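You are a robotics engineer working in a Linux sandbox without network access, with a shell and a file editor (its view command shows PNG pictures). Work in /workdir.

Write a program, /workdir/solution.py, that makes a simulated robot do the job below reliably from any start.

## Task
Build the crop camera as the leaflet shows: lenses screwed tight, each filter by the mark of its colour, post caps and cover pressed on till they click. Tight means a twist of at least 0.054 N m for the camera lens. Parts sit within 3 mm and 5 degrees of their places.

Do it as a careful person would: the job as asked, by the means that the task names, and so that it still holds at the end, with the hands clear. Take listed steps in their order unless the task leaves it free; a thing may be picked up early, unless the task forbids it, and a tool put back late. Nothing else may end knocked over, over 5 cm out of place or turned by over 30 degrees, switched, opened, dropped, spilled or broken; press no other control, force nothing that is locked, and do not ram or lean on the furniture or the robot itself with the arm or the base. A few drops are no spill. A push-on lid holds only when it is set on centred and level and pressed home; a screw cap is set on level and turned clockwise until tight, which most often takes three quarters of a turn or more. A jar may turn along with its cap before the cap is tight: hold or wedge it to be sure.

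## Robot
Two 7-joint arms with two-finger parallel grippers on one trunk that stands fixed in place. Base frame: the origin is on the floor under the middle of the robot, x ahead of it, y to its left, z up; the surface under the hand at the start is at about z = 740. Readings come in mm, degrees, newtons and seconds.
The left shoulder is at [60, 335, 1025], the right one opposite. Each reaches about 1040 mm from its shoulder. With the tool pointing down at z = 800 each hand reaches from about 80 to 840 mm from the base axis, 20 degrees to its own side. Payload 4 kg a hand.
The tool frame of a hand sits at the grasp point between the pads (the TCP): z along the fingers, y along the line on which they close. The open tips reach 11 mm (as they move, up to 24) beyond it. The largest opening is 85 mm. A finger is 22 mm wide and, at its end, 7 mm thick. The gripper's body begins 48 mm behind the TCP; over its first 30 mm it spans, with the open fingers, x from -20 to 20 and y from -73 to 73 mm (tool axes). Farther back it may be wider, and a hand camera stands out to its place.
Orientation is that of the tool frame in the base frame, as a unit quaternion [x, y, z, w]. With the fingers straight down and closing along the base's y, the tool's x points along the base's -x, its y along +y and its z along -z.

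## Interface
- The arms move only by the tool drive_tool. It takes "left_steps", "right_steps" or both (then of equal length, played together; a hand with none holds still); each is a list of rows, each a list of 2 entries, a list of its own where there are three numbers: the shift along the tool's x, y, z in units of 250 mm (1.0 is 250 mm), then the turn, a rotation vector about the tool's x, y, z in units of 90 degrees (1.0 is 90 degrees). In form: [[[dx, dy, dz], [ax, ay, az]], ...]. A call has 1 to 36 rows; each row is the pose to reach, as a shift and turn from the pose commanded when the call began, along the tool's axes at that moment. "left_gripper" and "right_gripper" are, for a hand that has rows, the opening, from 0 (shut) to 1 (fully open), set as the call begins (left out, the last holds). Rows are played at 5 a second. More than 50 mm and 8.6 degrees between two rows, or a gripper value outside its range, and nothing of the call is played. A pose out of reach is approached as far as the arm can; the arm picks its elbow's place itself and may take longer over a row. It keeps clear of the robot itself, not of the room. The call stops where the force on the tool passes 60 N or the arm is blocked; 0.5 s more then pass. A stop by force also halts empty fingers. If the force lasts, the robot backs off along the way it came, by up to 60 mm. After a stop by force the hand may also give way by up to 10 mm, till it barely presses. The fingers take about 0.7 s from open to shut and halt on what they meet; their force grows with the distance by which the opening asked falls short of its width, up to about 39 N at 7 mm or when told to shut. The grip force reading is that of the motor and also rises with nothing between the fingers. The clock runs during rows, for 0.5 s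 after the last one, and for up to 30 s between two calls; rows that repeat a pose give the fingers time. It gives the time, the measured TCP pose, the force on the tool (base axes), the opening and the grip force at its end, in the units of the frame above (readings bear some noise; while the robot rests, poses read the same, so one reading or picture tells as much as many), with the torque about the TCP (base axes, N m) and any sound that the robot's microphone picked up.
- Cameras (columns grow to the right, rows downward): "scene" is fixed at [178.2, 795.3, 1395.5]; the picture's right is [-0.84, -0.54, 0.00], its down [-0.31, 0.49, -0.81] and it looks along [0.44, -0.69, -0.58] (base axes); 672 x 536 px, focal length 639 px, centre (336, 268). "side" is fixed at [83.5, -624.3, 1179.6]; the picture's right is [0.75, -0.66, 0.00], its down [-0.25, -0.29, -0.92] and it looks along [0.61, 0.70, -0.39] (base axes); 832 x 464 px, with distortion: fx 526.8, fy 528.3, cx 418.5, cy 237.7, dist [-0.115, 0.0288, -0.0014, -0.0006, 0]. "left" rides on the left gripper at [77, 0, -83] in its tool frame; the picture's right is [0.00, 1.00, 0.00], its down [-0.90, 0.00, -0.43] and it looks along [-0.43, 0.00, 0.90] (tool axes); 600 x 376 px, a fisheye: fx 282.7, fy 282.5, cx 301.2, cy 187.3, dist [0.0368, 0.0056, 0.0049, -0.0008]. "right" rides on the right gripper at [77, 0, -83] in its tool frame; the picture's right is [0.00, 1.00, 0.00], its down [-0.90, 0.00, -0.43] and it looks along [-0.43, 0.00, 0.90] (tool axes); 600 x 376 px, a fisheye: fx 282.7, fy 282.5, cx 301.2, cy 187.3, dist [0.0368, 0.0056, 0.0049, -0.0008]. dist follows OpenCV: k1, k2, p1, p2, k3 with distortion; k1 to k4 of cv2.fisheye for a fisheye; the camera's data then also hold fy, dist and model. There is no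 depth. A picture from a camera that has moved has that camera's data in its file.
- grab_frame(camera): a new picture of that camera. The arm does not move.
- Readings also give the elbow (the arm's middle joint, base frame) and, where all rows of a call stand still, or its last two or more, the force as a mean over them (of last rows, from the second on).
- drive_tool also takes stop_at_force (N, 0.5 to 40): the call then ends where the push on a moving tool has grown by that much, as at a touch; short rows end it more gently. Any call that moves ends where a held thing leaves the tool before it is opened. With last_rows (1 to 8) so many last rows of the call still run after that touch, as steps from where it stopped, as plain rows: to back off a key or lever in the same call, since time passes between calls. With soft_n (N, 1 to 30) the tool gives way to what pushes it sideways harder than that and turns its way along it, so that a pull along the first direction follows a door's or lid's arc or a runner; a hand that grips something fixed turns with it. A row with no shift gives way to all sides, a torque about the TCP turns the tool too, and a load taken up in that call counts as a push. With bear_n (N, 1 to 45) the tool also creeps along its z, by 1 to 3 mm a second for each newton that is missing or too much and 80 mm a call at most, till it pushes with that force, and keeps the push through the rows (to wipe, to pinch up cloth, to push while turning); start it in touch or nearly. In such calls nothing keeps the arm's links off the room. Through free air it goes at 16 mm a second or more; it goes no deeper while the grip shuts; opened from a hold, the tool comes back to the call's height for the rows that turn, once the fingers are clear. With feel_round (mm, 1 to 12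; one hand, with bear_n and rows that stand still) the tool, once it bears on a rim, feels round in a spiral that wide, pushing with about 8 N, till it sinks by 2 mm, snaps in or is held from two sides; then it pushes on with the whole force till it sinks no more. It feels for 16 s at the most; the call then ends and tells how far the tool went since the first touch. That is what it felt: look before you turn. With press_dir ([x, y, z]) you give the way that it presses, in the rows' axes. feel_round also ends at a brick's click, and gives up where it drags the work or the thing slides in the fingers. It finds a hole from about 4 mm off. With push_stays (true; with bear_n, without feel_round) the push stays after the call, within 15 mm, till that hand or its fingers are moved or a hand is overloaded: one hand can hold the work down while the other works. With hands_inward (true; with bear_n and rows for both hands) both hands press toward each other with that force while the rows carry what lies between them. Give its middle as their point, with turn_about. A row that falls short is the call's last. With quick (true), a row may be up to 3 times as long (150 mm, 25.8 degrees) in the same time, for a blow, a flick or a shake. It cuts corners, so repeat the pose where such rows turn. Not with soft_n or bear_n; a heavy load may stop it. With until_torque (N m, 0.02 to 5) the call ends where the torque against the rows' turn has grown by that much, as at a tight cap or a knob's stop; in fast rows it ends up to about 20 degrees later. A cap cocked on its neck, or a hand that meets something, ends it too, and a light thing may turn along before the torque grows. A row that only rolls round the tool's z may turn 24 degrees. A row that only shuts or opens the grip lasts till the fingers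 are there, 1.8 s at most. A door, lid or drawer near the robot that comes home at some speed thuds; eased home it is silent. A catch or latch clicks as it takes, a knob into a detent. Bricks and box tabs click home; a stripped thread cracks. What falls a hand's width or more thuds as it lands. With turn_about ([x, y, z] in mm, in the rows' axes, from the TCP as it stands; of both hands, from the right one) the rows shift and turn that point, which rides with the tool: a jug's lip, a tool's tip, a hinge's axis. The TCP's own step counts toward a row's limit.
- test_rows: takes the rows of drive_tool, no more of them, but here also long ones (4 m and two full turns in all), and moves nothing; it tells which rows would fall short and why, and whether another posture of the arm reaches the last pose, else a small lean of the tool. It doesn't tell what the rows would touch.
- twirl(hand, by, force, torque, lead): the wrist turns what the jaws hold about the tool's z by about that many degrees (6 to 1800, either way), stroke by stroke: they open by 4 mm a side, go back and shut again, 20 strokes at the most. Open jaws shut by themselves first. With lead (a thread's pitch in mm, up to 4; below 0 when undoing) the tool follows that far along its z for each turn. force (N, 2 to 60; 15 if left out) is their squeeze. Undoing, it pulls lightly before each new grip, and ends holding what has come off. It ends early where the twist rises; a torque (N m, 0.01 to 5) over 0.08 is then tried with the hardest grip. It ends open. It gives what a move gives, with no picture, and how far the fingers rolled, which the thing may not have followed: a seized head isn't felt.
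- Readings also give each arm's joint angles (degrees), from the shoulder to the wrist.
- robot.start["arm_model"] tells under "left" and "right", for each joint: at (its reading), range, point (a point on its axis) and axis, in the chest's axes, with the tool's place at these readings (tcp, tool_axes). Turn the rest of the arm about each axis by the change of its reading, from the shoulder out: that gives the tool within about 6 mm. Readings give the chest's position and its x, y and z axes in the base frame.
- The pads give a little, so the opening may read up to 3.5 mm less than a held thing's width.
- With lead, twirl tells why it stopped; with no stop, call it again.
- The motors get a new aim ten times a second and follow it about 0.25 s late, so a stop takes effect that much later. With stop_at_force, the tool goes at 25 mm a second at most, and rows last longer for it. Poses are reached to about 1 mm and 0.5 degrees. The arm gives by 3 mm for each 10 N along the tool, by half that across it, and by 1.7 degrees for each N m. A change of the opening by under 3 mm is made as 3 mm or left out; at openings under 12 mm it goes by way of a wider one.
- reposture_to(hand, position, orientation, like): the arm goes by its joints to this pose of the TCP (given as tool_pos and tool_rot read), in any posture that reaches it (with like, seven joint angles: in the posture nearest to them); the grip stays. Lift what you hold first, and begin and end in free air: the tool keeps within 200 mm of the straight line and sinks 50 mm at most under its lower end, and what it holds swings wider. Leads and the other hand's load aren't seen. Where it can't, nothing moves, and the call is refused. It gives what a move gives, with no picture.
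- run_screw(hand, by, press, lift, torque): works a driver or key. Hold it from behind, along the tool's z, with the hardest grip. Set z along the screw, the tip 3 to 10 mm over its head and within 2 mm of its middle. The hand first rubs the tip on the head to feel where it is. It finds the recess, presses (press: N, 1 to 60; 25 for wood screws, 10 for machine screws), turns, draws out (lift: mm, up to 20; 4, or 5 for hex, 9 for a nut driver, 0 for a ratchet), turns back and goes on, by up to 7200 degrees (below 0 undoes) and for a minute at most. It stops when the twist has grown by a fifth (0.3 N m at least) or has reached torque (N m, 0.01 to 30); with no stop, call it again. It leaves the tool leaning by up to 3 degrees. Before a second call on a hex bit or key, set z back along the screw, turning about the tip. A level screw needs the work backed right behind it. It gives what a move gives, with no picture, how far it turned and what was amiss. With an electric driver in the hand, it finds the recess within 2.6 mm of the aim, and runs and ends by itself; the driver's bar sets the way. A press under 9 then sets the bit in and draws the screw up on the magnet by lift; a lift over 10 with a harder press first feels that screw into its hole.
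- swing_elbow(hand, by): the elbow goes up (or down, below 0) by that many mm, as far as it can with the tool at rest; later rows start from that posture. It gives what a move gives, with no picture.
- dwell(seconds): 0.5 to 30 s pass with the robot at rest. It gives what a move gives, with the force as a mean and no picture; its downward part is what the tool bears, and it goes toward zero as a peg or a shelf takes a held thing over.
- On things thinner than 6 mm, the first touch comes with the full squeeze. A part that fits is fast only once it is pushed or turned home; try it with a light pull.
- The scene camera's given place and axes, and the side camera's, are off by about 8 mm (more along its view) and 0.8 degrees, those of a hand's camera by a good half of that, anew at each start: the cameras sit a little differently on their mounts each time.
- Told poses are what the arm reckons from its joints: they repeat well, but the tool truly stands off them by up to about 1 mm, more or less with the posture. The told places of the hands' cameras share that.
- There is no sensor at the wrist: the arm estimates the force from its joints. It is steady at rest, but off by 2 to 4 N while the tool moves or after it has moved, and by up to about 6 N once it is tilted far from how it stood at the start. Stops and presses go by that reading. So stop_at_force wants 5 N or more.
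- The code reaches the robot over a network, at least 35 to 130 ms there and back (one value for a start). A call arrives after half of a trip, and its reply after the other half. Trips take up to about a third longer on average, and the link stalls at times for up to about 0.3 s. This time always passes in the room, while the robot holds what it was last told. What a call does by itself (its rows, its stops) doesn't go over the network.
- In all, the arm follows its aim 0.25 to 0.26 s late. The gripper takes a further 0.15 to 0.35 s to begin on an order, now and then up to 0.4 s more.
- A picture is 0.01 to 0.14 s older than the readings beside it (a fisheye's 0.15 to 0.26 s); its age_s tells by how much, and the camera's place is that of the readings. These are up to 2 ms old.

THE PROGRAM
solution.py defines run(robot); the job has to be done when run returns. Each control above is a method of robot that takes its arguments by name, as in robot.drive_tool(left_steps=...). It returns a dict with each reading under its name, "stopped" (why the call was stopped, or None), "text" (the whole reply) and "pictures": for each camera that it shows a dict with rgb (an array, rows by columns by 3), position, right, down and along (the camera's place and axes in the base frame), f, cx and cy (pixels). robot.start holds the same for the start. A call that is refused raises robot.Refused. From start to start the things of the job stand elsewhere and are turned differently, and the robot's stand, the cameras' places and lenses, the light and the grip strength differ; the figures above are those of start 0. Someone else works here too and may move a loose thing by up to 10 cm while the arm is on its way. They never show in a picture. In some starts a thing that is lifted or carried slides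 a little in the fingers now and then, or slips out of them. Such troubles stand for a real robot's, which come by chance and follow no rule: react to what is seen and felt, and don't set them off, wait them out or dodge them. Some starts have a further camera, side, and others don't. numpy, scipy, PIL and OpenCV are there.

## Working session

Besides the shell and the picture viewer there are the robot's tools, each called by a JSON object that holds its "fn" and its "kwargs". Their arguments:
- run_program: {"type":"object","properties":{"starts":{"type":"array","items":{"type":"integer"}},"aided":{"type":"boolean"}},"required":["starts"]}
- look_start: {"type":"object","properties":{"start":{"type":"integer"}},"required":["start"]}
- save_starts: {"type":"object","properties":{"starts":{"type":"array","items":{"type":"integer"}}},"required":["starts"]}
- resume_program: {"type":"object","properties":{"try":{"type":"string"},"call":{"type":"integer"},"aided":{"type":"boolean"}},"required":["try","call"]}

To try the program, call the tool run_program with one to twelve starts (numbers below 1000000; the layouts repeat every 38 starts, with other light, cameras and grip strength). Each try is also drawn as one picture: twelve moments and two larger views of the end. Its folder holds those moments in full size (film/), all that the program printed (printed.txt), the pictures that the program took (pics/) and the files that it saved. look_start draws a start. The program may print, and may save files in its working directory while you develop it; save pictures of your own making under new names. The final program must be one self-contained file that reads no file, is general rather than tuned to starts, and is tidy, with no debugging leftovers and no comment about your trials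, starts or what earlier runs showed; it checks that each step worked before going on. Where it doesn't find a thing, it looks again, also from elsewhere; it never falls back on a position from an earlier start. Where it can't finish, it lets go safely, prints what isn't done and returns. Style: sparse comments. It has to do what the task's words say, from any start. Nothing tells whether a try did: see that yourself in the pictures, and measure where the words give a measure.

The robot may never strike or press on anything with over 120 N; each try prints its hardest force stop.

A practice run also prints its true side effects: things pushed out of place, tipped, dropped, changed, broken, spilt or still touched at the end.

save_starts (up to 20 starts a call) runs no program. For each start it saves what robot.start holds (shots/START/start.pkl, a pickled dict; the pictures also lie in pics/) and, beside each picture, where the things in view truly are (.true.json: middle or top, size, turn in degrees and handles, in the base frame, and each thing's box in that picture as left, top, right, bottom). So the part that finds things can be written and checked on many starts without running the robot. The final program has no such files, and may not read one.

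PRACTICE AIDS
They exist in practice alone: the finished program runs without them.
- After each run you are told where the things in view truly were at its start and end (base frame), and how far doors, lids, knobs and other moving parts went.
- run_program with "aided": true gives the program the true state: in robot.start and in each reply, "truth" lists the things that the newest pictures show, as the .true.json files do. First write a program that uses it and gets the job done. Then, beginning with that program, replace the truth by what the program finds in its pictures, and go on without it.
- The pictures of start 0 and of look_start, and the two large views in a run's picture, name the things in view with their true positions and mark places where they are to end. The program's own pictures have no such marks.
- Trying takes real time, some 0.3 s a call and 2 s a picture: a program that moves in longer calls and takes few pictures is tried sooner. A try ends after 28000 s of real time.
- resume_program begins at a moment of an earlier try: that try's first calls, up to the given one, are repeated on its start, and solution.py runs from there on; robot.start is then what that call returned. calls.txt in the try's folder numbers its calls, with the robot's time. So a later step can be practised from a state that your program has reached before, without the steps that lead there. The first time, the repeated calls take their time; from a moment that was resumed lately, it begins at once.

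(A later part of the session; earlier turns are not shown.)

```bash
cd /workdir; cat src/c_find.py
```

```text
# ---------------------------------------------------------------- finding things

Peak = namedtuple("Peak", "place yaw score")


class Chart:
    """A level grid on which pictures are laid out as seen from above."""

    def __init__(self, low, high, cell):
        self.cell = cell
        self.grid = np.dstack(np.meshgrid(*(np.arange(a, b, cell) for a, b in zip(low, high)), indexing="ij"))

    def layers(self, views, hidden, tint, height):
        """For each view: +1 where it shows the tint, -1 where another, 0 where it cannot tell."""
        points = np.dstack([self.grid, np.full(self.grid.shape[:2], height)])
        for view in views:
            labels = sample(view.labels_without(hidden), view.pixels(points))
            steepness = (view.pose[2, 3] - height) / norm(points - spot(view.pose))
            seen = (labels != UNSEEN) & (steepness > 0.42)
            yield np.float32(np.where(labels & tint, 1, -1) * seen), steepness ** 4 * seen

    def blend(self, views, hidden, tint, height):
        signs, weights = np.array(list(self.layers(views, hidden, tint, height))).swapaxes(0, 1)
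        return np.float32((signs * weights).sum(0) / (weights.sum(0) + 1e-3))

    def stencil(self, patches, yaw):
        """A filter made of rectangles or discs (length, width, offset, weight), each lying on the last."""
        reach = int(max(np.hypot(p[0] / 2, p[1] / 2 + abs(p[2])) for p in patches) / self.cell) + 1
        steps = np.arange(-reach, reach + 1) * self.cell
        u, v = np.moveaxis(np.dstack(np.meshgrid(steps, steps, indexing="ij")) @ turn(Z * yaw)[:2, :2], 2, 0)
        zones = np.zeros(u.shape, int)
        for zone, (length, width, offset, _) in enumerate(patches, 1):
            inside = (abs(u) < length / 2) & (abs(v - offset) < width / 2) if width else np.hypot(u, v) < length / 2
            zones[inside] = zone
        return np.float32(sum(p[3] * (zones == k) / (zones == k).sum() for k, p in enumerate(patches, 1)))

    def peaks(self, layers, patches, yaws, allowed, least, spacing, most):
        """The best matches of a stencil."""
        best, best_yaw = np.full(self.grid.shape[:2], -9.0), np.zeros(self.grid.shape[:2])
        for layer, yaw in product(layers, yaws):
            score = cv2.filter2D(layer, -1, self.stencil(patches, yaw), borderType=cv2.BORDER_CONSTANT)
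            best_yaw[score > best] = yaw
            best = np.maximum(best, score)
        best[~allowed(self.grid).reshape(best.shape)] = -9
        found = []
        while best.max() > least and len(found) < most:
            cell = np.unravel_index(best.argmax(), best.shape)
            found.append(Peak(self.grid[cell], best_yaw[cell], best[cell]))
            best[norm(self.grid - self.grid[cell]) < spacing] = -9
        return found


BENCH_AREA = ((150, -750), (1120, 750))


def nearest_views(views, thing, count):
    """The views that show a thing most fully and from nearest by."""
    def merit(view):
        return view.share_seen(thing) ** 2 / norm(thing.position - spot(view.pose))
    return [view for view in sorted(views, key=merit, reverse=True)[:count] if merit(view) > 0] or views[:1]


def surest(things):
    return sorted(things, key=lambda thing: -thing.quality)


def best_of(guesses, views, *arguments):
    return surest(refine(guess, views, *arguments) for guess in guesses)[0]


def distinct(thing, others):
    """Whether a find is more than a second sighting of one of the others."""
    return all(norm(thing.position - other.position) > 13 for other in others if other.shape is thing.shape)


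def slide_home(thing, views, others):
    """A long thing's edges and holes also match when it is shifted lengthwise: finds the shift that matches best."""
    guesses = [Thing(thing.shape, thing.pose @ shift(x, 0, 0)) for x in range(-48, 49, 8)]
    best = best_of(guesses, views, (4, 2, 1, 0.5, 0.5, 1), others, 4, thing.pose[:3, :3])
    return best if best.quality > thing.quality + 0.04 else thing


def table_top(views):
    """A test for whether places lie on the table."""
    chart = Chart(*BENCH_AREA, 8)
    blue = cv2.morphologyEx(np.uint8(chart.blend(views, (), BLUE, TABLE) > 0.5), cv2.MORPH_OPEN, np.ones((5, 5)))
    corners = cv2.convexHull(np.float32(chart.grid[blue > 0]))[:, 0]
    inward = unit(np.roll(corners, -1, 0) - corners)[:, ::-1] * [-1, 1]
    return lambda places: (places @ inward.T - (corners * inward).sum(1)).min(-1) > 25


def find_leaflet(views):
    chart = Chart(*BENCH_AREA, 6)
    patches = ((480, 150, 35, -0.6), (420, 110, 55, 1))
    ahead = lambda places: (places[..., 0] > 450) & (places[..., 0] < 980) & (abs(places[..., 1]) < 550)
    peaks = chart.peaks([chart.blend(views, (), ANY & ~BLUE & ~WOOD, TABLE + 3)], patches, range(-135, -44, 3),
                        ahead, 1.0, 60, 1)
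    for place, yaw, _ in peaks:
        guess = Thing(LEAFLET, shift(place, TABLE + 2) @ turn(Z * yaw) @ turn(X * LEAN))
        return refine(guess, views, (12, 12, 0.5, 1, 1, 3), reach=10)


def frame_stencil(shape):
    return [(shape.length + 24, shape.width + 24, 0, -0.5), (shape.length, shape.width, 0, 1)]


def find_long(shape, views, others, allowed, area=BENCH_AREA):
    """The best match for one of the big things, or None."""
    chart = Chart(*area, 3)
    hidden = [t for t in others if t.shape not in (JIG, TRAY) and (t.shape.tint & shape.tint or t.shape is LEAFLET)]
    patches = frame_stencil(shape) + [(196, 50, 0, -0.3)] * (shape is JIG)
    if shape is TRAY:
        hidden += [t for t in others if t.shape in (JIG, BOARD, MOUNT)]
    layer = chart.blend(views, hidden, shape.tint, TABLE + (40 if shape is COVER else 7))
    found = []
    for place, yaw, _ in chart.peaks([layer], patches, range(0, 180, 5), allowed, 0.55, 70, 3):
        guess = resting(shape, place, turn(Z * yaw))
        chosen = nearest_views(views, guess, 3)
        if shape in (BOARD, MOUNT):
            found.append(settle_long(guess.moved(shift(Z * 5)), chosen, others))
        else:
            guesses = [guess] + [Thing(shape, guess.pose @ turn(Z * 90))] * (shape is TRAY)
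            found.append(best_of(guesses, chosen, (8, 8, 0.3, 0.1, 0.1, 4), others, 9))
        found[-1] = slide_home(found[-1], chosen, others)
    found = [thing for thing in found if thing.quality > (0.2 if shape is JIG else 0.3)]
    return max(found, key=lambda thing: thing.quality, default=None)


def settle_long(guess, views, others):
    """Fits a board or mount that may lie propped on something, and finds the board's marked side."""
    level = at(guess.position, turn(Z * heading(guess.pose[:, 0])))
    guesses = [guess.pose] + [level @ turn(X * roll) for roll in (-28, 0, 28)]
    best = best_of([Thing(guess.shape, pose) for pose in guesses], views, (8, 8, 6, 15, 5, 4), others, 8, level[:3, :3])
    best = flat_or_propped(best, views, others)
    if best.shape is BOARD:
        turned = Thing(BOARD, best.pose @ turn(Z * 180), best.quality)
        best = max(best, turned, key=lambda board: read_marks(board, views)[1:].sum())
    return best


def flat_or_propped(found, views, others):
    """A long part is taken to lie flat, unless it fits clearly better as it was found."""
    under = floors(found.hull[:, :2], others)
    flat = resting(found.shape, found.position[:2], turn(Z * heading(found.pose[:, 0])), np.median(under))
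    flat = refine(flat, views, (4, 4, 0.3, 0.2, 0.1, 2), others, 4, flat.pose[:3, :3])
    if flat.quality > found.quality - 0.1 * (np.ptp(under) < 2):
        return flat
    return found.moved(shift(Z * max(TABLE - found.hull[:, 2].min(), 0)))


def read_marks(board, views):
    """How much of each band colour (rows) shows at each of the board's marks (columns)."""
    patch = np.array([[(port + x, y, 1) for x in range(-6, 7, 2) for y in (-19, -18, -17)] for port in PORTS])
    labels = np.hstack([sample(view.labels, view.pixels(apply(board.pose, patch))) for view in views])
    tints = [tint | WOOD * (tint == YELLOW) for tint in BANDS.values()]
    return np.array([((labels & tint) > 0).mean(1) for tint in tints])


def floors(places, things):
    """The height of whatever lies at each of the places."""
    tops = np.full(len(places), TABLE)
    for thing in (t for t in things if t.shape in (JIG, TRAY, RACK, BOARD, BACK, MOUNT)):
        local = inverse(thing.pose)
        depths = thing.shape.entries(apply(local, np.r_[places[0], 5000]), apply(local, lifted(places, TABLE)))
        tops = np.maximum(tops, TABLE - depths.min(1))
    return tops


def coverage(thing, views):
    """The share of a part that shows its colour."""
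    points = apply(thing.pose, 0.8 * thing.shape.hull)
    labels = np.hstack([sample(view.labels, view.pixels(points)) for view in views])
    return ((labels & thing.shape.tint) > 0).sum() / max((labels != UNSEEN).sum(), len(points) / 2)


def facing(thing, view):
    """From 1, where a picture shows a small part's top square on, to -1 for its underside."""
    return unit(spot(view.pose) - thing.position) @ thing.pose[:3, 2] * view.share_seen(thing)


def looks_like_top(thing, view):
    """From 1 to -1, for the end that shows. A lens has blue glass on top; the other parts are hollow underneath."""
    shape, circle = thing.shape, rim(rod(2, 0, 0, ANY), 0.5)[0]
    height = np.copysign(shape.top, facing(thing, view))
    inner, outer = (sample(view.rgb, view.pixels(apply(thing.pose, lifted(circle * radius, height))), True)
                    for radius in {LENS: (3.5, 7.5), CAP: (1, 5)}.get(shape, (8.2, 11)))
    if shape is LENS:
        blueness = np.percentile((inner[:, 2] - inner[:, 0]) / (inner.mean(1) + 10), 60)
        return np.clip((blueness - 0.3) / 0.15, -1, 1)
    return np.clip((np.median(inner.mean(1)) / (np.median(outer.mean(1)) + 1) - 0.72) / 0.15, -1, 1)


def likeness(thing, views):
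    """A factor for how well a small part's colour and ends show where they should."""
    sides = np.array([facing(thing, view) for view in views])
    weights = np.clip(abs(sides) * 4 - 1, 0, 1)
    agreement = weights * np.sign(sides) * [looks_like_top(thing, view) for view in views]
    return min(1, coverage(thing, views) / 0.7) ** 2 * (1 + 0.5 * np.minimum(agreement, 0).sum() / max(weights.sum(), 1))


def turned_over(thing):
    middle = sum(thing.shape.solids[0][4:6]) / 2
    return Thing(thing.shape, thing.pose @ shift(Z * middle) @ turn(X * 180) @ shift(Z * -middle))


def refine_small(thing, views, others, reach=4):
    """Fits a small part, keeping it as level as it is."""
    lean = abs(wrap(4 * angle(thing.pose[:3, 2], Z))) / 4
    give = 0.3 if lean < 2 else 5
    found = refine(thing, views, (5, 5, give / 5 + 0.2, give, give, 20), others, reach)
    found.quality *= likeness(found, views)
    if found.shape is not LENS or stance(found.pose):
        found.quality *= np.clip((9.5 - found.overlap([other for other in others if not other.shape.round])) / 8, 0.6, 1)
    return found


def rack_places(things):
    return [Thing(LENS, rack.pose @ shift(hole, 0, 4.5)) for rack in things if rack.shape is RACK for hole in RACK_HOLES]


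def settle_small(shape, place, views, others):
    """Fits a small round part that may stand, lie, or lean on something."""
    around = rim(rod(2 * shape.radius, 0, 0, ANY), 4.0)[0]
    floor, *steps = floors(np.vstack([place, place + around]), others)
    lying = [turn(Z * yaw) @ turn(Y * 90) for yaw in range(0, 360, 30)]
    stances = [(attitude, 0.05 * (shape is not LENS)) for attitude in lying]
    stances += [(np.eye(4), 0.05 * (shape is LENS)), (turn(X * 180), 0.05)]
    if max(steps) > floor + 3:
        uphill = unit(np.r_[around[steps > floor + 3].mean(0), 0])
        stances += [(turn(np.cross(uphill, Z) * 16) @ attitude, doubt + 0.05) for attitude, doubt in stances
                    if not 0.01 < abs(attitude[:3, 2] @ uphill) < 0.6]
    guesses = [(resting(shape, place, attitude, floor), doubt) for attitude, doubt in stances]
    guesses += [(lens, -0.1) for lens in rack_places(others) if shape is LENS and norm(lens.position[:2] - place) < 8]
    fits = [(refine_small(guess, views, others, 5), doubt) for guess, doubt in guesses]
    finalists = sorted(fits, key=lambda pair: pair[1] - pair[0].quality)[:3]
    finalists += [(turned_over(thing), doubt) for thing, doubt in finalists if stance(thing.pose) == 1]
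    return max(((refine_small(thing, views, others), doubt) for thing, doubt in finalists),
               key=lambda pair: pair[0].quality - pair[1])[0]


def find_small(shape, views, others, allowed, count, area=BENCH_AREA):
    """Up to count parts of one of the small kinds, the surest first."""
    found = []
    for guess in rack_places(others) if shape is LENS else ():
        chosen = nearest_views(views, guess, 2)
        if coverage(guess, chosen) > 0.55 and distinct(guess, others):
            found.append(refine_small(guess, chosen, others, 2))
    chart = Chart(*area, 2)
    hidden = [t for t in others + found if t.shape not in (JIG, TRAY) and (t.shape is not RACK or shape is LENS)]
    layers = [np.maximum(layer, 0) for layer, _ in chart.layers(views, hidden, shape.tint, TABLE + 9)]
    patches = ((shape.width + 22, 0, 0, -0.6), (shape.width + 12, 0, 0, 0), (shape.width, 0, 0, 1))
    for place, _, _ in chart.peaks(layers, patches, [0], allowed, 0.3, 22, count + 4):
        chosen = nearest_views(views, resting(shape, place, np.eye(4)), 2)
        thing = settle_small(shape, middle_of(shape, place, chosen, hidden), chosen, others)
        if distinct(thing, found + others):
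            found.append(thing)
    return surest(thing for thing in found if thing.quality > 0.25)[:count]


def middle_of(shape, place, views, hidden):
    """The middle of the patch of a small part's colour about a place."""
    chart = Chart(place - 24, place + 24, 1)
    weight = np.maximum(chart.blend(views, hidden, shape.tint, TABLE + 9), 0) + 1e-6
    for _ in range(3):
        near = weight * (norm(chart.grid - place) < shape.radius + 2)
        place = np.average(chart.grid.reshape(-1, 2), 0, near.ravel())
    return place


def find_perched(shape, views, others, frame):
    """The part of that kind, if any, that has come to rest on top of the work, at whatever slant."""
    if shape.round:
        starts = [frame @ shift(x, y, 0) for x in range(-105, 106, 7) for y in range(-28, 29, 7)]
        attitudes = [np.eye(4), turn(X * 180)] + [turn(Z * yaw) @ turn(Y * 90) for yaw in range(0, 360, 45)]
    else:
        chart = Chart(spot(frame)[:2] - 240, spot(frame)[:2] + 240, 3)
        layer = chart.blend(views, [t for t in others if t.shape is LEAFLET], shape.tint, frame[2, 3] + 40 + shape.top)
        close = lambda places: (abs(apply(inverse(frame), lifted(places.reshape(-1, 2), 0))[:, :2]) < (150, 75)).all(1)
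        peaks = chart.peaks([layer], frame_stencil(shape), range(0, 180, 5), close, 0.4, 14, 4)
        starts = [shift(place, 0) @ turn(Z * yaw) for place, yaw, _ in peaks]
        attitudes = [turn(Y * pitch) @ turn(X * roll) for pitch in (-10, 0, 10) for roll in range(-40, 41, 20)]
    poses = np.array([start @ attitude for start in starts for attitude in attitudes]).reshape(-1, 4, 4)
    poses[:, 2, 3] -= Terrain(others).headroom(poses, shape.cloud[::5] * (0.85, 0.85, 1), 0)
    seats = [frame @ shift(x, 0, SEATS[shape][0]) for x in (POSTS if shape is CAP else PORTS if shape.round else [0])]
    sunken = shift(Z * -20) @ poses if shape is COVER else ()
    guesses = [guess for guess in (Thing(shape, pose) for pose in (*poses, *seats, *sunken))
               if coverage(guess, views) > 0.5 and (not shape.round or likeness(guess, views) > 0.6)]
    slack = (4, 4, 3, 10, 10, 15) if shape.round else (8, 8, 8, 12, 6, 4)
    fits = surest(refine(guess, views, slack, others, 5) for guess in guesses)
    found = [remeasure(thing, views, others) for thing in [thing for thing in fits if distinct(thing, others)][:6]]
    return surest(thing for thing in found if thing.quality > (0.5 if shape is LENS else 0.42) and distinct(thing, others))[:1]


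def remeasure(thing, views, others):
    """A thing's pose from new pictures, starting from where it was."""
    shape = thing.shape
    if shape.round:
        kept = refine_small(thing, views, others)
        if kept.quality > 0.65 and kept.pose[2, 2] > 0.99:
            return kept
        fresh = settle_small(shape, kept.position[:2], views, others)
        return fresh if fresh.quality > kept.quality + 0.03 else kept
    if shape in LEAD:
        found = refine(thing, views, (4, 4, 3, 6, 2, 2), others, 5, thing.pose[:3, :3])
        return flat_or_propped(slide_home(found, views, others), views, others)
    return refine(thing, views, (4, 4, 0.5, 0.2, 0.2, 2), others, 5, thing.pose[:3, :3])


def evidence(thing, view, others):
    """How well a picture bears out that a thing is where it is thought to be."""
    quality = fit([thing], [view], np.ones(6), others, 2.5).quality
    return quality * min(1, coverage(thing, [view]) / 0.6) ** 2 if thing.shape.round else quality


def find_load(guess, view, others):
    """Where a held part is; it may have slid down or swung between the pads."""
    axes, pads = view.tool[:3, :3], view.tool @ shift(Z * 18)
    if guess.shape.round:
        best = refine(guess, [view], (0.7, 0.3, 0.5, 0.2, 0.3, 0.2), others, 3, axes)
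        slid = best_of([guess.moved(shift(Z * -drop)) for drop in (0, 4, 8)], [view], (0.3, 0.3, 3, 0.2, 0.2, 0.2), others, 3)
        plain = guess.position[2] - slid.position[2] > 2.5 and slid.quality > max(best.quality, 0.3)
        return slid if plain else best
    askew = misfit(guess.shape, inverse(view.tool) @ guess.pose) > 4
    slack = np.array([2, 0.3, 1, 2 if askew else 0.3, 4, 1])
    best = refine(guess, [view], slack, others, 3, axes)
    if best.quality < 0.45:
        slides = [shift(axes @ (X * x)) for x in (-6, 6)] + [shift(Z * -6)]
        for motion in slides + [pads @ turn(Y * swung) @ inverse(pads) for swung in (6, -6, 14, -14, 28, -28)]:
            other = refine(guess.moved(motion), [view], 2 * slack, others, 4, axes)
            best = other if other.quality > max(best.quality + 0.1, 0.45) else best
    return best


def on_jig(pose):
    """The pose, made level and brought to the height of the jig's plate."""
    return shift(spot(pose)[:2], TABLE - JIG.bottom) @ turn(Z * heading(pose[:, 0]))


def sight_jig(view, jig):
    """The jig's pose as one picture has it and the inverse of that pose's spread, or None."""
    fits = []
    for offset in sorted(product(range(-18, 19, 9), repeat=2), key=np.linalg.norm):
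        start = shift(*offset, 0) @ jig.pose
        fits.append((fit([Thing(JIG, start), Thing(BACK, start)], [view], (6, 6, 6, 0.5, 0.5, 1), reach=8), start))
        if fits[-1][0].quality > 0.68 or fits[-1][0].count < 100:
            break
    result, start = max(fits, key=lambda pair: pair[0].quality)
    spread = np.linalg.inv(result.information + np.diag([1e-3] * 6 + [10]))[:6, :6] + np.diag([0.5] * 3 + [0.01] * 3)
    if result.quality > 0.55 and result.count > 100:
        return view.told, inverse(view.pose) @ result.motion @ start, np.linalg.inv(np.linalg.cholesky(spread))


def camera_offset(views, jig):
    """How a camera really sits on its mount, and where the jig is, from several views of the jig."""
    sightings = [sighting for sighting in (sight_jig(view, jig) for view in views) if sighting]
    if len(sightings) < 3:
        raise Trouble("the jig is not seen well enough")

    def unpack(x):
        return shift(x[:3]) @ turn(x[3:6]), on_jig(at(jig.position + (*x[6:8], 0), turn(Z * x[8]) @ jig.pose))

    def misfit(x):
        offset, pose = unpack(x)
        seen = [(told @ offset @ sighting, scale) for told, sighting, scale in sightings]
        errors = [scale @ np.r_[spot(one) - spot(pose), turn_of(one @ inverse(pose))] for one, scale in seen]
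        return np.r_[np.ravel(errors), x[:3] / 5, x[3:6] / 0.5]

    offset, pose = unpack(least_squares(misfit, np.zeros(9), loss="soft_l1").x)
    return offset, Thing(JIG, pose)
```

```bash
cd /workdir; cat src/d_arm.py src/e_plan.py
```

```text
# ---------------------------------------------------------------- room and arms

@lru_cache(None)
def pad_points(opening):
    gap, tip = opening / 2, fingertip(opening)
    points = [(x, gap + y, tip - back) for x in np.linspace(-11, 11, 7) for y in (0, 3.5, 7) for back in (0,)]
    points += [(x, gap + y, tip - back) for x in (-11, 11) for y in (0, 7) for back in range(4, 40, 4)]
    points += [(x, gap + 11 + back / 7, tip - back) for x in (-8, -3, 3, 8) for back in range(8, 44, 6)]
    return np.vstack([np.array(points) * (1, side, 1) for side in (-1, 1)])


@lru_cache(None)
def body_points(opening):
    points = []
    for block in finger_blocks(opening)[4:]:
        for face in np.split(block, 2):
            for a, b in zip(face, np.roll(face, 1, 0)):
                line = np.linspace(a, b, int(norm(a - b) / 12) + 1, endpoint=False)
                points += [line, line * (0, 1, 1)]
    for z in range(-90, -380, -25):
        points.append(lifted(rim(rod(90 if z > -160 else 130, 0, 0, ANY), 45.0)[0], z))
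    points.append(apply(CAMERA, np.array(list(product(range(-24, 25, 12), range(-24, 25, 12), (3, -35))))))
    return np.unique(np.vstack(points).round(), axis=0)


@lru_cache(None)
def hand_corners(width, opening):
    points = np.vstack([pad_points(width), pad_points(opening)]), body_points(opening)
    return [cloud[ConvexHull(cloud).vertices] for cloud in points]


def way_out(poses):
    """Upward, but never along the line on which the fingers close."""
    closing = poses[..., :3, 1]
    return unit(Z - closing * closing[..., 2:])


def raised(poses, height):
    return at(spot(poses) + way_out(poses) * height, poses)


def clears_table(poses, width, opening):
    pads, body = ((poses[:, 2, :3] @ corners.T).min(1) + poses[:, 2, 3] for corners in hand_corners(width, opening))
    return (pads > TABLE + 0.7) & (body > TABLE + 4)


class Terrain:
    """How high things stand at each place. The finger pads may touch the thing named as skip."""

    CORNER, SIZE = np.array([50, -800]), (1200, 1600)

    def __init__(self, things, skip=None, floor=TABLE):
        self.bare = np.full(self.SIZE, floor, np.float32)
        self.add(self.bare, [thing for thing in things if thing is not skip])
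        self.whole = self.add(self.bare.copy(), [thing for thing in things if thing is skip])
        self.widened = {}

    def cells(self, points):
        cells = np.clip(np.round(points[..., :2] - self.CORNER).astype(int), 0, np.array(self.SIZE) - 1)
        return cells[..., 0], cells[..., 1]

    def add(self, heights, things):
        for thing in things:
            cloud = apply(thing.pose, thing.shape.cloud)
            np.maximum.at(heights, self.cells(cloud), np.float32(cloud[:, 2]))
        return heights

    def headroom(self, poses, points, margin, whole=True):
        """For each pose, the least height of the points over whatever stands within margin of them."""
        if (margin, whole) not in self.widened:
            form = cv2.getStructuringElement(cv2.MORPH_ELLIPSE if 1 < margin < 5 else cv2.MORPH_RECT, (2 * margin + 1,) * 2)
            self.widened[margin, whole] = cv2.dilate(self.whole if whole else self.bare, form)
        placed = apply(poses, points)
        return (placed[..., 2] - self.widened[margin, whole][self.cells(placed)]).min(-1)

    def hover(self, pose, opening):
        """The lowest pose over a grasp at which the fingers have room to open fully."""
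        poses = np.array([raised(pose, height) for height in range(32, 99, 6)])
        points = np.vstack([pad_points(gap) for gap in (*range(opening, 85, 12), 85)] + [body_points(85)])
        return poses[np.append(self.headroom(poses[:-1], points, 7) > 4, True).argmax()]

    def crowding(self, poses, width, opening):
        """A cost for each pose of a hand that opens from width to opening: inf where it would touch."""
        pads = np.vstack([pad_points(width), pad_points(opening)])
        room = self.headroom(poses, pads, 1, False)
        cost = np.where(room > 0.7, 1.5 * np.maximum(2 - room, 0), np.inf)
        free = poses[room > 0.7]
        body = self.headroom(free, body_points(opening), 7)
        cost[room > 0.7] += (1.5 * (self.headroom(free, pads, 2, False) < 0.7)
                             + 1.0 * (self.headroom(free, pads, 4, False) < 0.7)
                             + np.where(body > 4, np.maximum(14 - body, 0) / 5, np.inf))
        return cost


def yaw_of(poses):
    x, z = poses[..., :3, 0], poses[..., :3, 2]
    return heading(-x - x[..., 2:] * (z - Z) / (1 - z[..., 2:]))


class Arm:
    NEAR, REACH = 300, 732

    def __init__(self, robot, side):
        self.robot, self.side = robot, side
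        self.sign = 1 if side == "left" else -1
        self.shoulder = np.array(robot.start["chest position"]) + (60, 335 * self.sign, 0)
        self.offset = np.eye(4)
        self.load = self.width = None
        self.clicked = False
        self.read(robot.start)
        self.aim = self.pose

    def read(self, reply):
        self.pose = shift(reply[self.side + "_tool_pos"])
        self.pose[:3, :3] = Rotation.from_quat(reply[self.side + "_tool_rot"]).as_matrix()
        self.opening = reply[self.side + "_opening"]
        self.force = np.array(reply[self.side + "_force"])
        self.joints = reply[self.side + "_joint angles"]
        self.elbow = reply[self.side + "_elbow"]

    def call(self, name, **arguments):
        try:
            reply = getattr(self.robot, name)(**arguments)
        except self.robot.Refused as refusal:
            raise Trouble(str(refusal))
        self.read(reply)
        self.clicked |= any(sound in reply["text"] for sound in ("snap", "click"))
        return reply

    def look(self):
        picture = self.robot.grab_frame(camera=self.side)["pictures"][self.side]
        return View(picture, self.pose, self.opening, self.offset)

    # reach

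    def wrist(self, poses):
        return spot(poses) - 310 * poses[..., :3, 2] - self.shoulder

    def twist(self, poses):
        """The hand's yaw, counted from the middle of the last joint's range."""
        return wrap(yaw_of(poses) - heading(self.wrist(poses)) - 180)

    def strain(self, poses):
        """A cost for each pose: inf where the arm cannot take it, or only with the wrist nearly straight."""
        wrist, pointing = self.wrist(poses), poses[..., :3, 2]
        span = norm(wrist)
        crook = np.arccos(np.clip((span ** 2 - 78000) / (630 * span), -1, 1))
        dip = np.arcsin(wrist[..., 2] / span) - crook
        forearm = unit(wrist * (1, 1, 0)) * np.cos(dip)[..., None] + Z * np.sin(dip)[..., None]
        bend = angle(wrist, pointing) - np.degrees(crook)
        inward = -self.sign * wrist[..., 1]
        fine = ((span < self.REACH) & (span > 330) & (angle(forearm, pointing) < 108) & (bend > 15)
                & (abs(self.twist(poses)) < 160) & (wrist[..., 0] > np.clip(inward, 100, 215)) & (inward < 620))
        return np.where(fine, np.maximum(span - 705, 0) ** 2 / 500 + np.maximum(inward - 335, 0) / 200
                        + np.maximum(30 - bend, 0) / 10, np.inf)

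    def in_reach(self, pose):
        """The pose, moved toward or away from the shoulder as far as the reach calls for."""
        wrist = self.wrist(pose)
        limits = np.sqrt(np.maximum(np.square([self.NEAR, self.REACH]) - wrist[2] ** 2, 0))
        return shift(unit(wrist[:2]) * np.clip(norm(wrist[:2]), *limits) - wrist[:2], 0) @ pose

    def leaning(self, pose, pivot):
        """The pose, tipped about a point as far as the reach calls for."""
        axis = np.cross(Z, unit((self.shoulder - pivot) * (1, 1, 0))) * np.sign(norm(self.wrist(pose)) - 500)
        poses = shift(pivot) @ np.array([turn(axis * lean) for lean in np.arange(0, 25, 0.5)]) @ shift(-pivot) @ pose
        spans = norm(self.wrist(poses[:-1]) + Z * 10)
        return poses[np.append((spans > self.NEAR) & (spans < self.REACH), True).argmax()]

    def overlook(self, point, height, twist, slant, terrain):
        """A pose from which the camera sees the point clear of the fingers."""
        attitude = down(heading(point - self.shoulder) + 180 + twist, 14 - slant)
        sight = (attitude @ CAMERA @ turn(X * 12))[:3, 2]
        pose = self.in_reach(self.leaning(at(point + sight * height / sight[2] - spot(attitude @ CAMERA), attitude), point))
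        return self.in_reach(shift(Z * self.lift(pose[None], terrain, 85)) @ pose)

    def upright(self, tip, twist, opening):
        """The most upright pose within reach that has the fingertips at tip."""
        return self.leaning(at(tip + Z * fingertip(opening), down(heading(self.shoulder - tip) + twist)), tip)

    def lift(self, poses, terrain, opening):
        """How far each pose must be raised for the hand and its load to be well clear of everything."""
        gaps = {round(self.opening), round(self.opening if opening is None else opening)}
        points = [outline(gap) for gap in gaps for outline in (pad_points, body_points)]
        points = np.vstack(points + ([self.load.hull] if self.load else []))
        floor = apply(poses, points)[..., 2].min(1) - TABLE
        return np.maximum(14 - terrain.headroom(poses, points, 20), 30 - floor).clip(0)

    # moving

    def play(self, rows, end, options):
        """Returns whether a stop that was asked for ended the rows."""
        reply = self.call("drive_tool", **{self.side + "_steps": rows}, **options)
        if not reply["stopped"] and "out of reach" not in reply["text"]:
            self.aim = end
            return False
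        self.aim = self.pose
        if "as was asked" not in reply["text"]:
            raise Trouble(f"{self.side} arm: {reply['stopped'] or 'out of reach'}")
        return True

    def drive(self, poses, opening=None, **options):
        poses = np.array(poses)
        if opening is not None:
            options[self.side + "_gripper"] = float(np.clip(opening / 85, 0, 1))
        while len(poses):
            steps = inverse(self.aim) @ poses[:36]
            turns = Rotation.from_matrix(steps[:, :3, :3]).as_rotvec(degrees=True)
            count = np.append(norm(turns) > 155, True).argmax()
            if self.play(np.stack([spot(steps) / 250, turns / 90], 1)[:count].tolist(), poses[count - 1], options):
                return True
            poses = poses[count:]
        return False

    def line(self, goals, step=45.0, degrees=8.3):
        poses = [self.aim]
        for goal in goals:
            start = poses[-1]
            way, spin = spot(goal) - spot(start), turn_of(goal @ inverse(start))
            count = int(max(norm(way) / step, norm(spin) / degrees)) + 1
            poses += [at(spot(start) + way * k / count, turn(spin * k / count) @ start) for k in range(1, count + 1)]
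        return poses[1:]

    def move(self, goal, step=30.0, opening=None, rest=0):
        self.drive(self.line([goal], step) + [goal] * rest, opening)

    def grip(self, opening):
        self.drive([self.aim], opening)

    def creep(self, goal, force=6.0, step=3.0):
        """Goes straight to the goal unless it meets something. Returns how far it fell short."""
        start, way = self.aim, unit(spot(goal) - spot(self.aim))
        if self.drive(self.line([goal], step), stop_at_force=force):
            self.aim = at(spot(start) + way * ((spot(self.pose) - spot(start)) @ way), goal)
        return (spot(goal) - spot(self.pose)) @ way

    def feel(self, radius, force):
        """Bears down and feels round for the hole. Returns whether the load sank in or is held from two sides."""
        reply = self.call("drive_tool", **{self.side + "_steps": [[[0, 0, 0], [0, 0, 0]]] * 3},
                          bear_n=force, feel_round=radius, press_dir=(-self.aim[2, :3]).tolist())
        self.aim = at(spot(self.pose), self.aim)
        return "it sank" in reply["text"]

    def travel(self, goal, terrain, opening=None):
        """Goes to the goal over whatever stands in the way, keeping the last joint within its range."""
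        ends = np.array([self.aim, goal])
        twists = self.twist(ends)
        if abs(twists[0]) > 120 and twists[0] * self.joints[6] * self.sign > 0:
            twists[0] -= 360 * np.sign(twists[0])
        yaws = twists + heading(self.wrist(ends)) + 180
        leans = np.array([turn_of(swing(-Z, pose[:3, 2])) for pose in ends])
        count = int(max(norm(spot(goal) - spot(self.aim)) / 40,
                        np.hypot(yaws[1] - yaws[0], norm(leans[1] - leans[0])) / 7.7)) + 1
        between = lambda pair: np.linspace(*pair, count + 1)
        path = np.array([at(position, turn(lean) @ down(yaw))
                         for position, lean, yaw in zip(between(spot(ends)), between(leans), between(yaws))])
        lift = self.lift(path, terrain, opening)
        heights = np.pad(path[:, 2, 3] + lift, 1, mode="edge")
        path[:, 2, 3] = np.maximum.reduce([heights[1:-1], heights[:-2] - 12, heights[2:] - 12])
        stations = [self.in_reach(pose) for pose in path[bool(lift[0] < 1):-1 if lift[-1] < 1 else None]]
        self.drive(self.line(stations + [goal]) + [goal] * 2, opening)
        error = self.pose @ inverse(goal)
        if norm(spot(self.pose) - spot(goal)) > 2 or norm(turn_of(error)) > 0.8:
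            self.aim = self.pose
            self.move(goal, rest=2)
        else:
            self.aim = at(spot(goal) + 0.25 * (spot(self.pose) - spot(goal)), turn(turn_of(error) / 2) @ goal)

    def spin(self, degrees, sink=0.0):
        """Turns clockwise about the tool's own axis while going sink along it."""
        shares = np.linspace(0, 1, int(abs(degrees) / 23) + 2)[1:]
        rows = [[[0, 0, sink * share / 250], [0, 0, degrees * share / 90]] for share in shares]
        self.play(rows, self.aim @ shift(Z * sink) @ turn(Z * degrees), {})


# ---------------------------------------------------------------- planning

Grasp = namedtuple("Grasp", "cost arm pose width opening")
Hold = namedtuple("Hold", "frame contact width cost yaws rolls")
Goals = namedtuple("Goals", "poses costs seated")

PITCHES = (0, 8, -8, 15, -15, 22, -22, 30, -30, 35, -35, 40, -40, 50, 55, 60)


def opening_for(width):
    return min(85, round(width) + (10 if width < 40 else 18))


def holds(part):
    """Where the pads can take a part; in each frame, y is the line on which they close."""
    shape, axis = part.shape, part.pose[:3, 2]

    def frame(position, along):
        across = unit(np.cross(Z, along))
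        pose = shift(position)
        pose[:3, :3] = np.c_[along, across, np.cross(along, across)]
        return pose

    def patch(xs, zs, width):
        return np.array([(x, y, z) for y in (-width / 2, width / 2) for x in xs for z in zs], float)

    if shape.round:
        body = shape.solids[0]
        middle = apply(part.pose, Z * (body.top + body.bottom) / 2)
        line = np.linspace(-1, 1, 7) * ((body.top - body.bottom) / 2 - 1.5)
        if abs(axis[2]) > 0.7:
            upright = at(middle, swing(Z, axis * np.sign(axis[2])))
            return [Hold(upright, patch([0], line, 0), shape.width, 0, range(0, 360, 15), [0])]
        ends = frame(part.position, unit(np.cross(axis, Z)))
        return [Hold(frame(middle, axis), patch(line, [0], 0), shape.width, 0, (0, 180), (0, 8, -8, 16, -16)),
                Hold(ends, patch((-3, 0, 3), (0, 2, 4), 0), shape.top - shape.bottom, 2, (0, 180), [0])]
    stations, height, levels = {
        BOARD: ([0], 5, (-3, -1, 1, 3)),
        MOUNT: ([25, -25, 38, -38, 55, -55, 75, -75], 0, (-3, -1, 1, 3)),
        COVER: ([0, 25, -25, 50, -50, 75, -75], 8, (-6, 0, 6, 12))}[shape]
    own = float(np.degrees(np.arcsin(part.pose[2, 1])))
    rolls = sorted({0, -own, *(sign * roll - own for roll in (6, 12, 18, 24) for sign in (1, -1))})
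    found = [Hold(part.pose @ shift(x, 0, height), patch((-6, 0, 6), levels, shape.width), shape.width,
                  abs(x) / 40, (0, 180), rolls) for x in stations]
    return found + [Hold(part.pose @ shift(0, y, 6) @ turn(Z * 90), patch((-2, 2), (-2, 0, 2), 18), 18, 5, (0, 180), [0])
                    for y in (-18.5, 18.5) if shape is BOARD]


def misfit(shape, held):
    """How far a part, held at this pose in the tool frame, is from lying flat between the pads."""
    return abs(90 - angle(held[:3, 2], Y)) if shape.round else 90 - abs(90 - angle(held[:3, 1], Y))


def squared(shape, held, limit=9):
    """The pose in the tool frame once the pads have centred the part and, if it is nearly so, flattened it."""
    error = misfit(shape, held)
    if error < limit:
        axis = held[:3, 2 if shape.round else 1]
        flat = axis * (1, 0, 1) if shape.round else Y * np.sign(axis[1])
        pivot = shift(0, 0, 18)
        held = pivot @ swing(axis, flat) @ inverse(pivot) @ held
    return shift(0, -held[1, 3], 0) @ held if error < limit or shape.round else held


def stance(poses):
    """0: upright, 1: lying, 2: upside down."""
    return np.digitize(angle(poses[..., :3, 2], Z), (45, 135))


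def lying(part):
    return part.shape.round and stance(part.pose) == 1


def seat_goals(shape, seat):
    turns = range(0, 360, 10) if shape.round else (0,) if shape is BOARD else (0, 180)
    return Goals(np.array([seat @ turn(Z * yaw) for yaw in turns]), np.zeros(len(turns)), True)


def table_goals(part, terrain, on_table, arms):
    """Free places where a part may be put down for a fresh grip; the nearer to upright, the better."""
    shape = part.shape
    attitudes = [(np.eye(4), 0), (turn(Z * 15), 0), (part.pose, 9 if shape.round else 2)]
    attitudes += [(turn(Y * 90) @ turn(Z * roll), 0) for roll in range(0, 360, 15) if shape.round]
    stances = np.array([resting(shape, (0, 0), turn(Z * yaw) @ attitude).pose
                        for attitude, _ in attitudes for yaw in range(0, 360, 30)])
    stances[stance(stances) == 1, 2, 3] += 2.5
    stance_costs = (np.repeat([cost for _, cost in attitudes], 12) + 11 * stance(stances)
                    + 25 * part.handled * (stance(stances) >= stance(part.pose)))
    places = np.array(list(product(range(340, 700, 30), range(-420, 421, 30))), float)
    places = places[on_table(places + (0, shape.radius)) & on_table(places - (shape.radius, 0))
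                    & on_table(places - (0, shape.radius))]
    favourite = (550, np.clip(part.position[1], -120, 120)) if shape.round else (470, 0)
    poses, costs = [], []
    for place in sorted(places, key=lambda place: norm((place - favourite) * (1, 0.7))):
        moved = shift(place, 0) @ stances
        if any(norm(place - spot(other[0])[:2]) < 45 for other in poses) or terrain.headroom(
                moved[0], np.zeros((1, 3)), 32, False) < -shape.bottom - 1:
            continue
        cost = stance_costs + len(costs) / 4 + later_strain(moved, arms)
        free = np.isfinite(cost) & (terrain.headroom(moved, shape.hull, 32, False) > -1)
        if free.any():
            poses.append(moved[free])
            costs.append(cost[free])
        if len(poses) == 8:
            break
    if not poses:
        raise Trouble("no free place on the table")
    return Goals(np.vstack(poses), np.hstack(costs), False)


def later_strain(stances, arms):
    """A lying part will have to be taken aslant, from its top end."""
    slanted = np.array([down(yaw, 40) for yaw in heading(stances[:, :3, 2])])
    poses = at(spot(stances) - 18 * slanted[:, :3, 2], slanted)
    return np.where(abs(stances[:, 2, 2]) < 0.7, np.min([arm.strain(poses) for arm in arms], 0), 0)


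def choose_goal(arm, shape, held, width, goals, terrain, start, limit=np.inf, leeway=0.0):
    """The cheapest of the goals for a part held so: its cost and the part's pose there."""
    best = np.inf, None
    if goals.seated and misfit(shape, held) > 9:
        return best
    width = round(width)
    opening = width + (6 if width < 40 else 12)
    tools = shift(Z * leeway) @ goals.poses @ inverse(held)
    tilt = angle(tools[:, :3, 2], -Z)
    costs = goals.costs + (tilt / 33) ** 2
    fine = np.flatnonzero((tilt < 80) & (costs < limit))
    fine = fine[clears_table(tools[fine], width, opening)]
    hover = shift(Z * (LEAD[shape] + 22 if goals.seated else 20)) @ tools[fine]
    costs[fine] += arm.strain(tools[fine]) + arm.strain(hover) + abs(arm.twist(hover) - arm.twist(start)) / 200
    fine = fine[costs[fine].argsort()]
    for batch in np.array_split(fine, len(fine) // 40 + 1):
        if not len(batch) or costs[batch[0]] >= min(best[0], limit):
            break
        totals = costs[batch] + terrain.crowding(tools[batch], width, opening)
        if totals.min() < best[0]:
            best = totals.min(), goals.poses[batch[totals.argmin()]]
    return best


def choose_grasp(arms, part, goals, terrain, preference):
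    """The best way to take a part so that it can also be brought to one of the goals."""
    options = []
    for number, hold in enumerate(holds(part)):
        width = round(hold.width)
        tip, opening = fingertip(width), opening_for(width)
        keys = list(product(hold.yaws, PITCHES, hold.rolls))
        attitudes = hold.frame @ np.array([down(*key) for key in keys])
        slips = np.array([(x, 0, tip - depth) for x in (0, 3, -3, 6, -6) for depth in (0, 1.5, 3, 4.5, 6, 7.5, 10)])
        poses = (attitudes[:, None] @ np.array([shift(-slip) for slip in slips])).reshape(-1, 4, 4)
        contact = apply(inverse(poses) @ hold.frame, hold.contact)
        grip = np.clip(np.minimum(11 - abs(contact[..., 0]), tip - contact[..., 2]) / 3, 0, 1)
        grip = grip.reshape(len(poses), 2, -1).mean(2).min(1)
        askew = np.degrees(np.arccos(np.minimum(abs(poses[:, :3, 1] @ hold.frame[:3, 1]), 1))) * (not part.shape.round)
        tilt = angle(poses[:, :3, 2], -Z)
        base = (hold.cost + np.where(grip > 0.3, 6 * (1 - grip), np.inf) + tilt / 35 + (tilt / 45) ** 2
                + np.degrees(np.arcsin(abs(poses[:, 2, 1]))) / 10 + askew / 3 + np.tile(abs(slips[:, 0]), len(keys)) / 12)
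        strains = [arm.strain(poses) + arm.strain(raised(poses, 50)) + preference(arm, poses) for arm in arms]
        fine = np.isfinite(base + np.min(strains, 0)) & clears_table(poses, width, opening)
        base[~fine] = np.inf
        base[fine] += terrain.crowding(poses[fine], width, opening)
        fine &= np.isfinite(base)
        base[fine] += terrain.crowding(raised(poses[fine], 12), opening, opening)
        for arm, strain in zip(arms, strains):
            for k in np.flatnonzero(np.isfinite(base + strain)):
                alike = keys[k // len(slips)][len(hold.yaws) > 2:]
                options.append((Grasp(base[k] + strain[k], arm, poses[k], width, opening),
                                (arm, number, alike, k % len(slips))))
    best, tried = Grasp(np.inf, *[None] * 4), set()
    for grasp, kind in sorted(options, key=lambda option: option[0].cost):
        limit = best.cost - grasp.cost - 0.5
        if goals.costs.min() > limit or len(tried) > 1200:
            break
        if kind not in tried:
            tried.add(kind)
            held = squared(part.shape, inverse(grasp.pose) @ part.pose)
            cost, _ = choose_goal(grasp.arm, part.shape, held, grasp.width, goals, terrain, grasp.pose, limit)
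            best = grasp._replace(cost=grasp.cost + cost) if cost < limit else best
    return best
```

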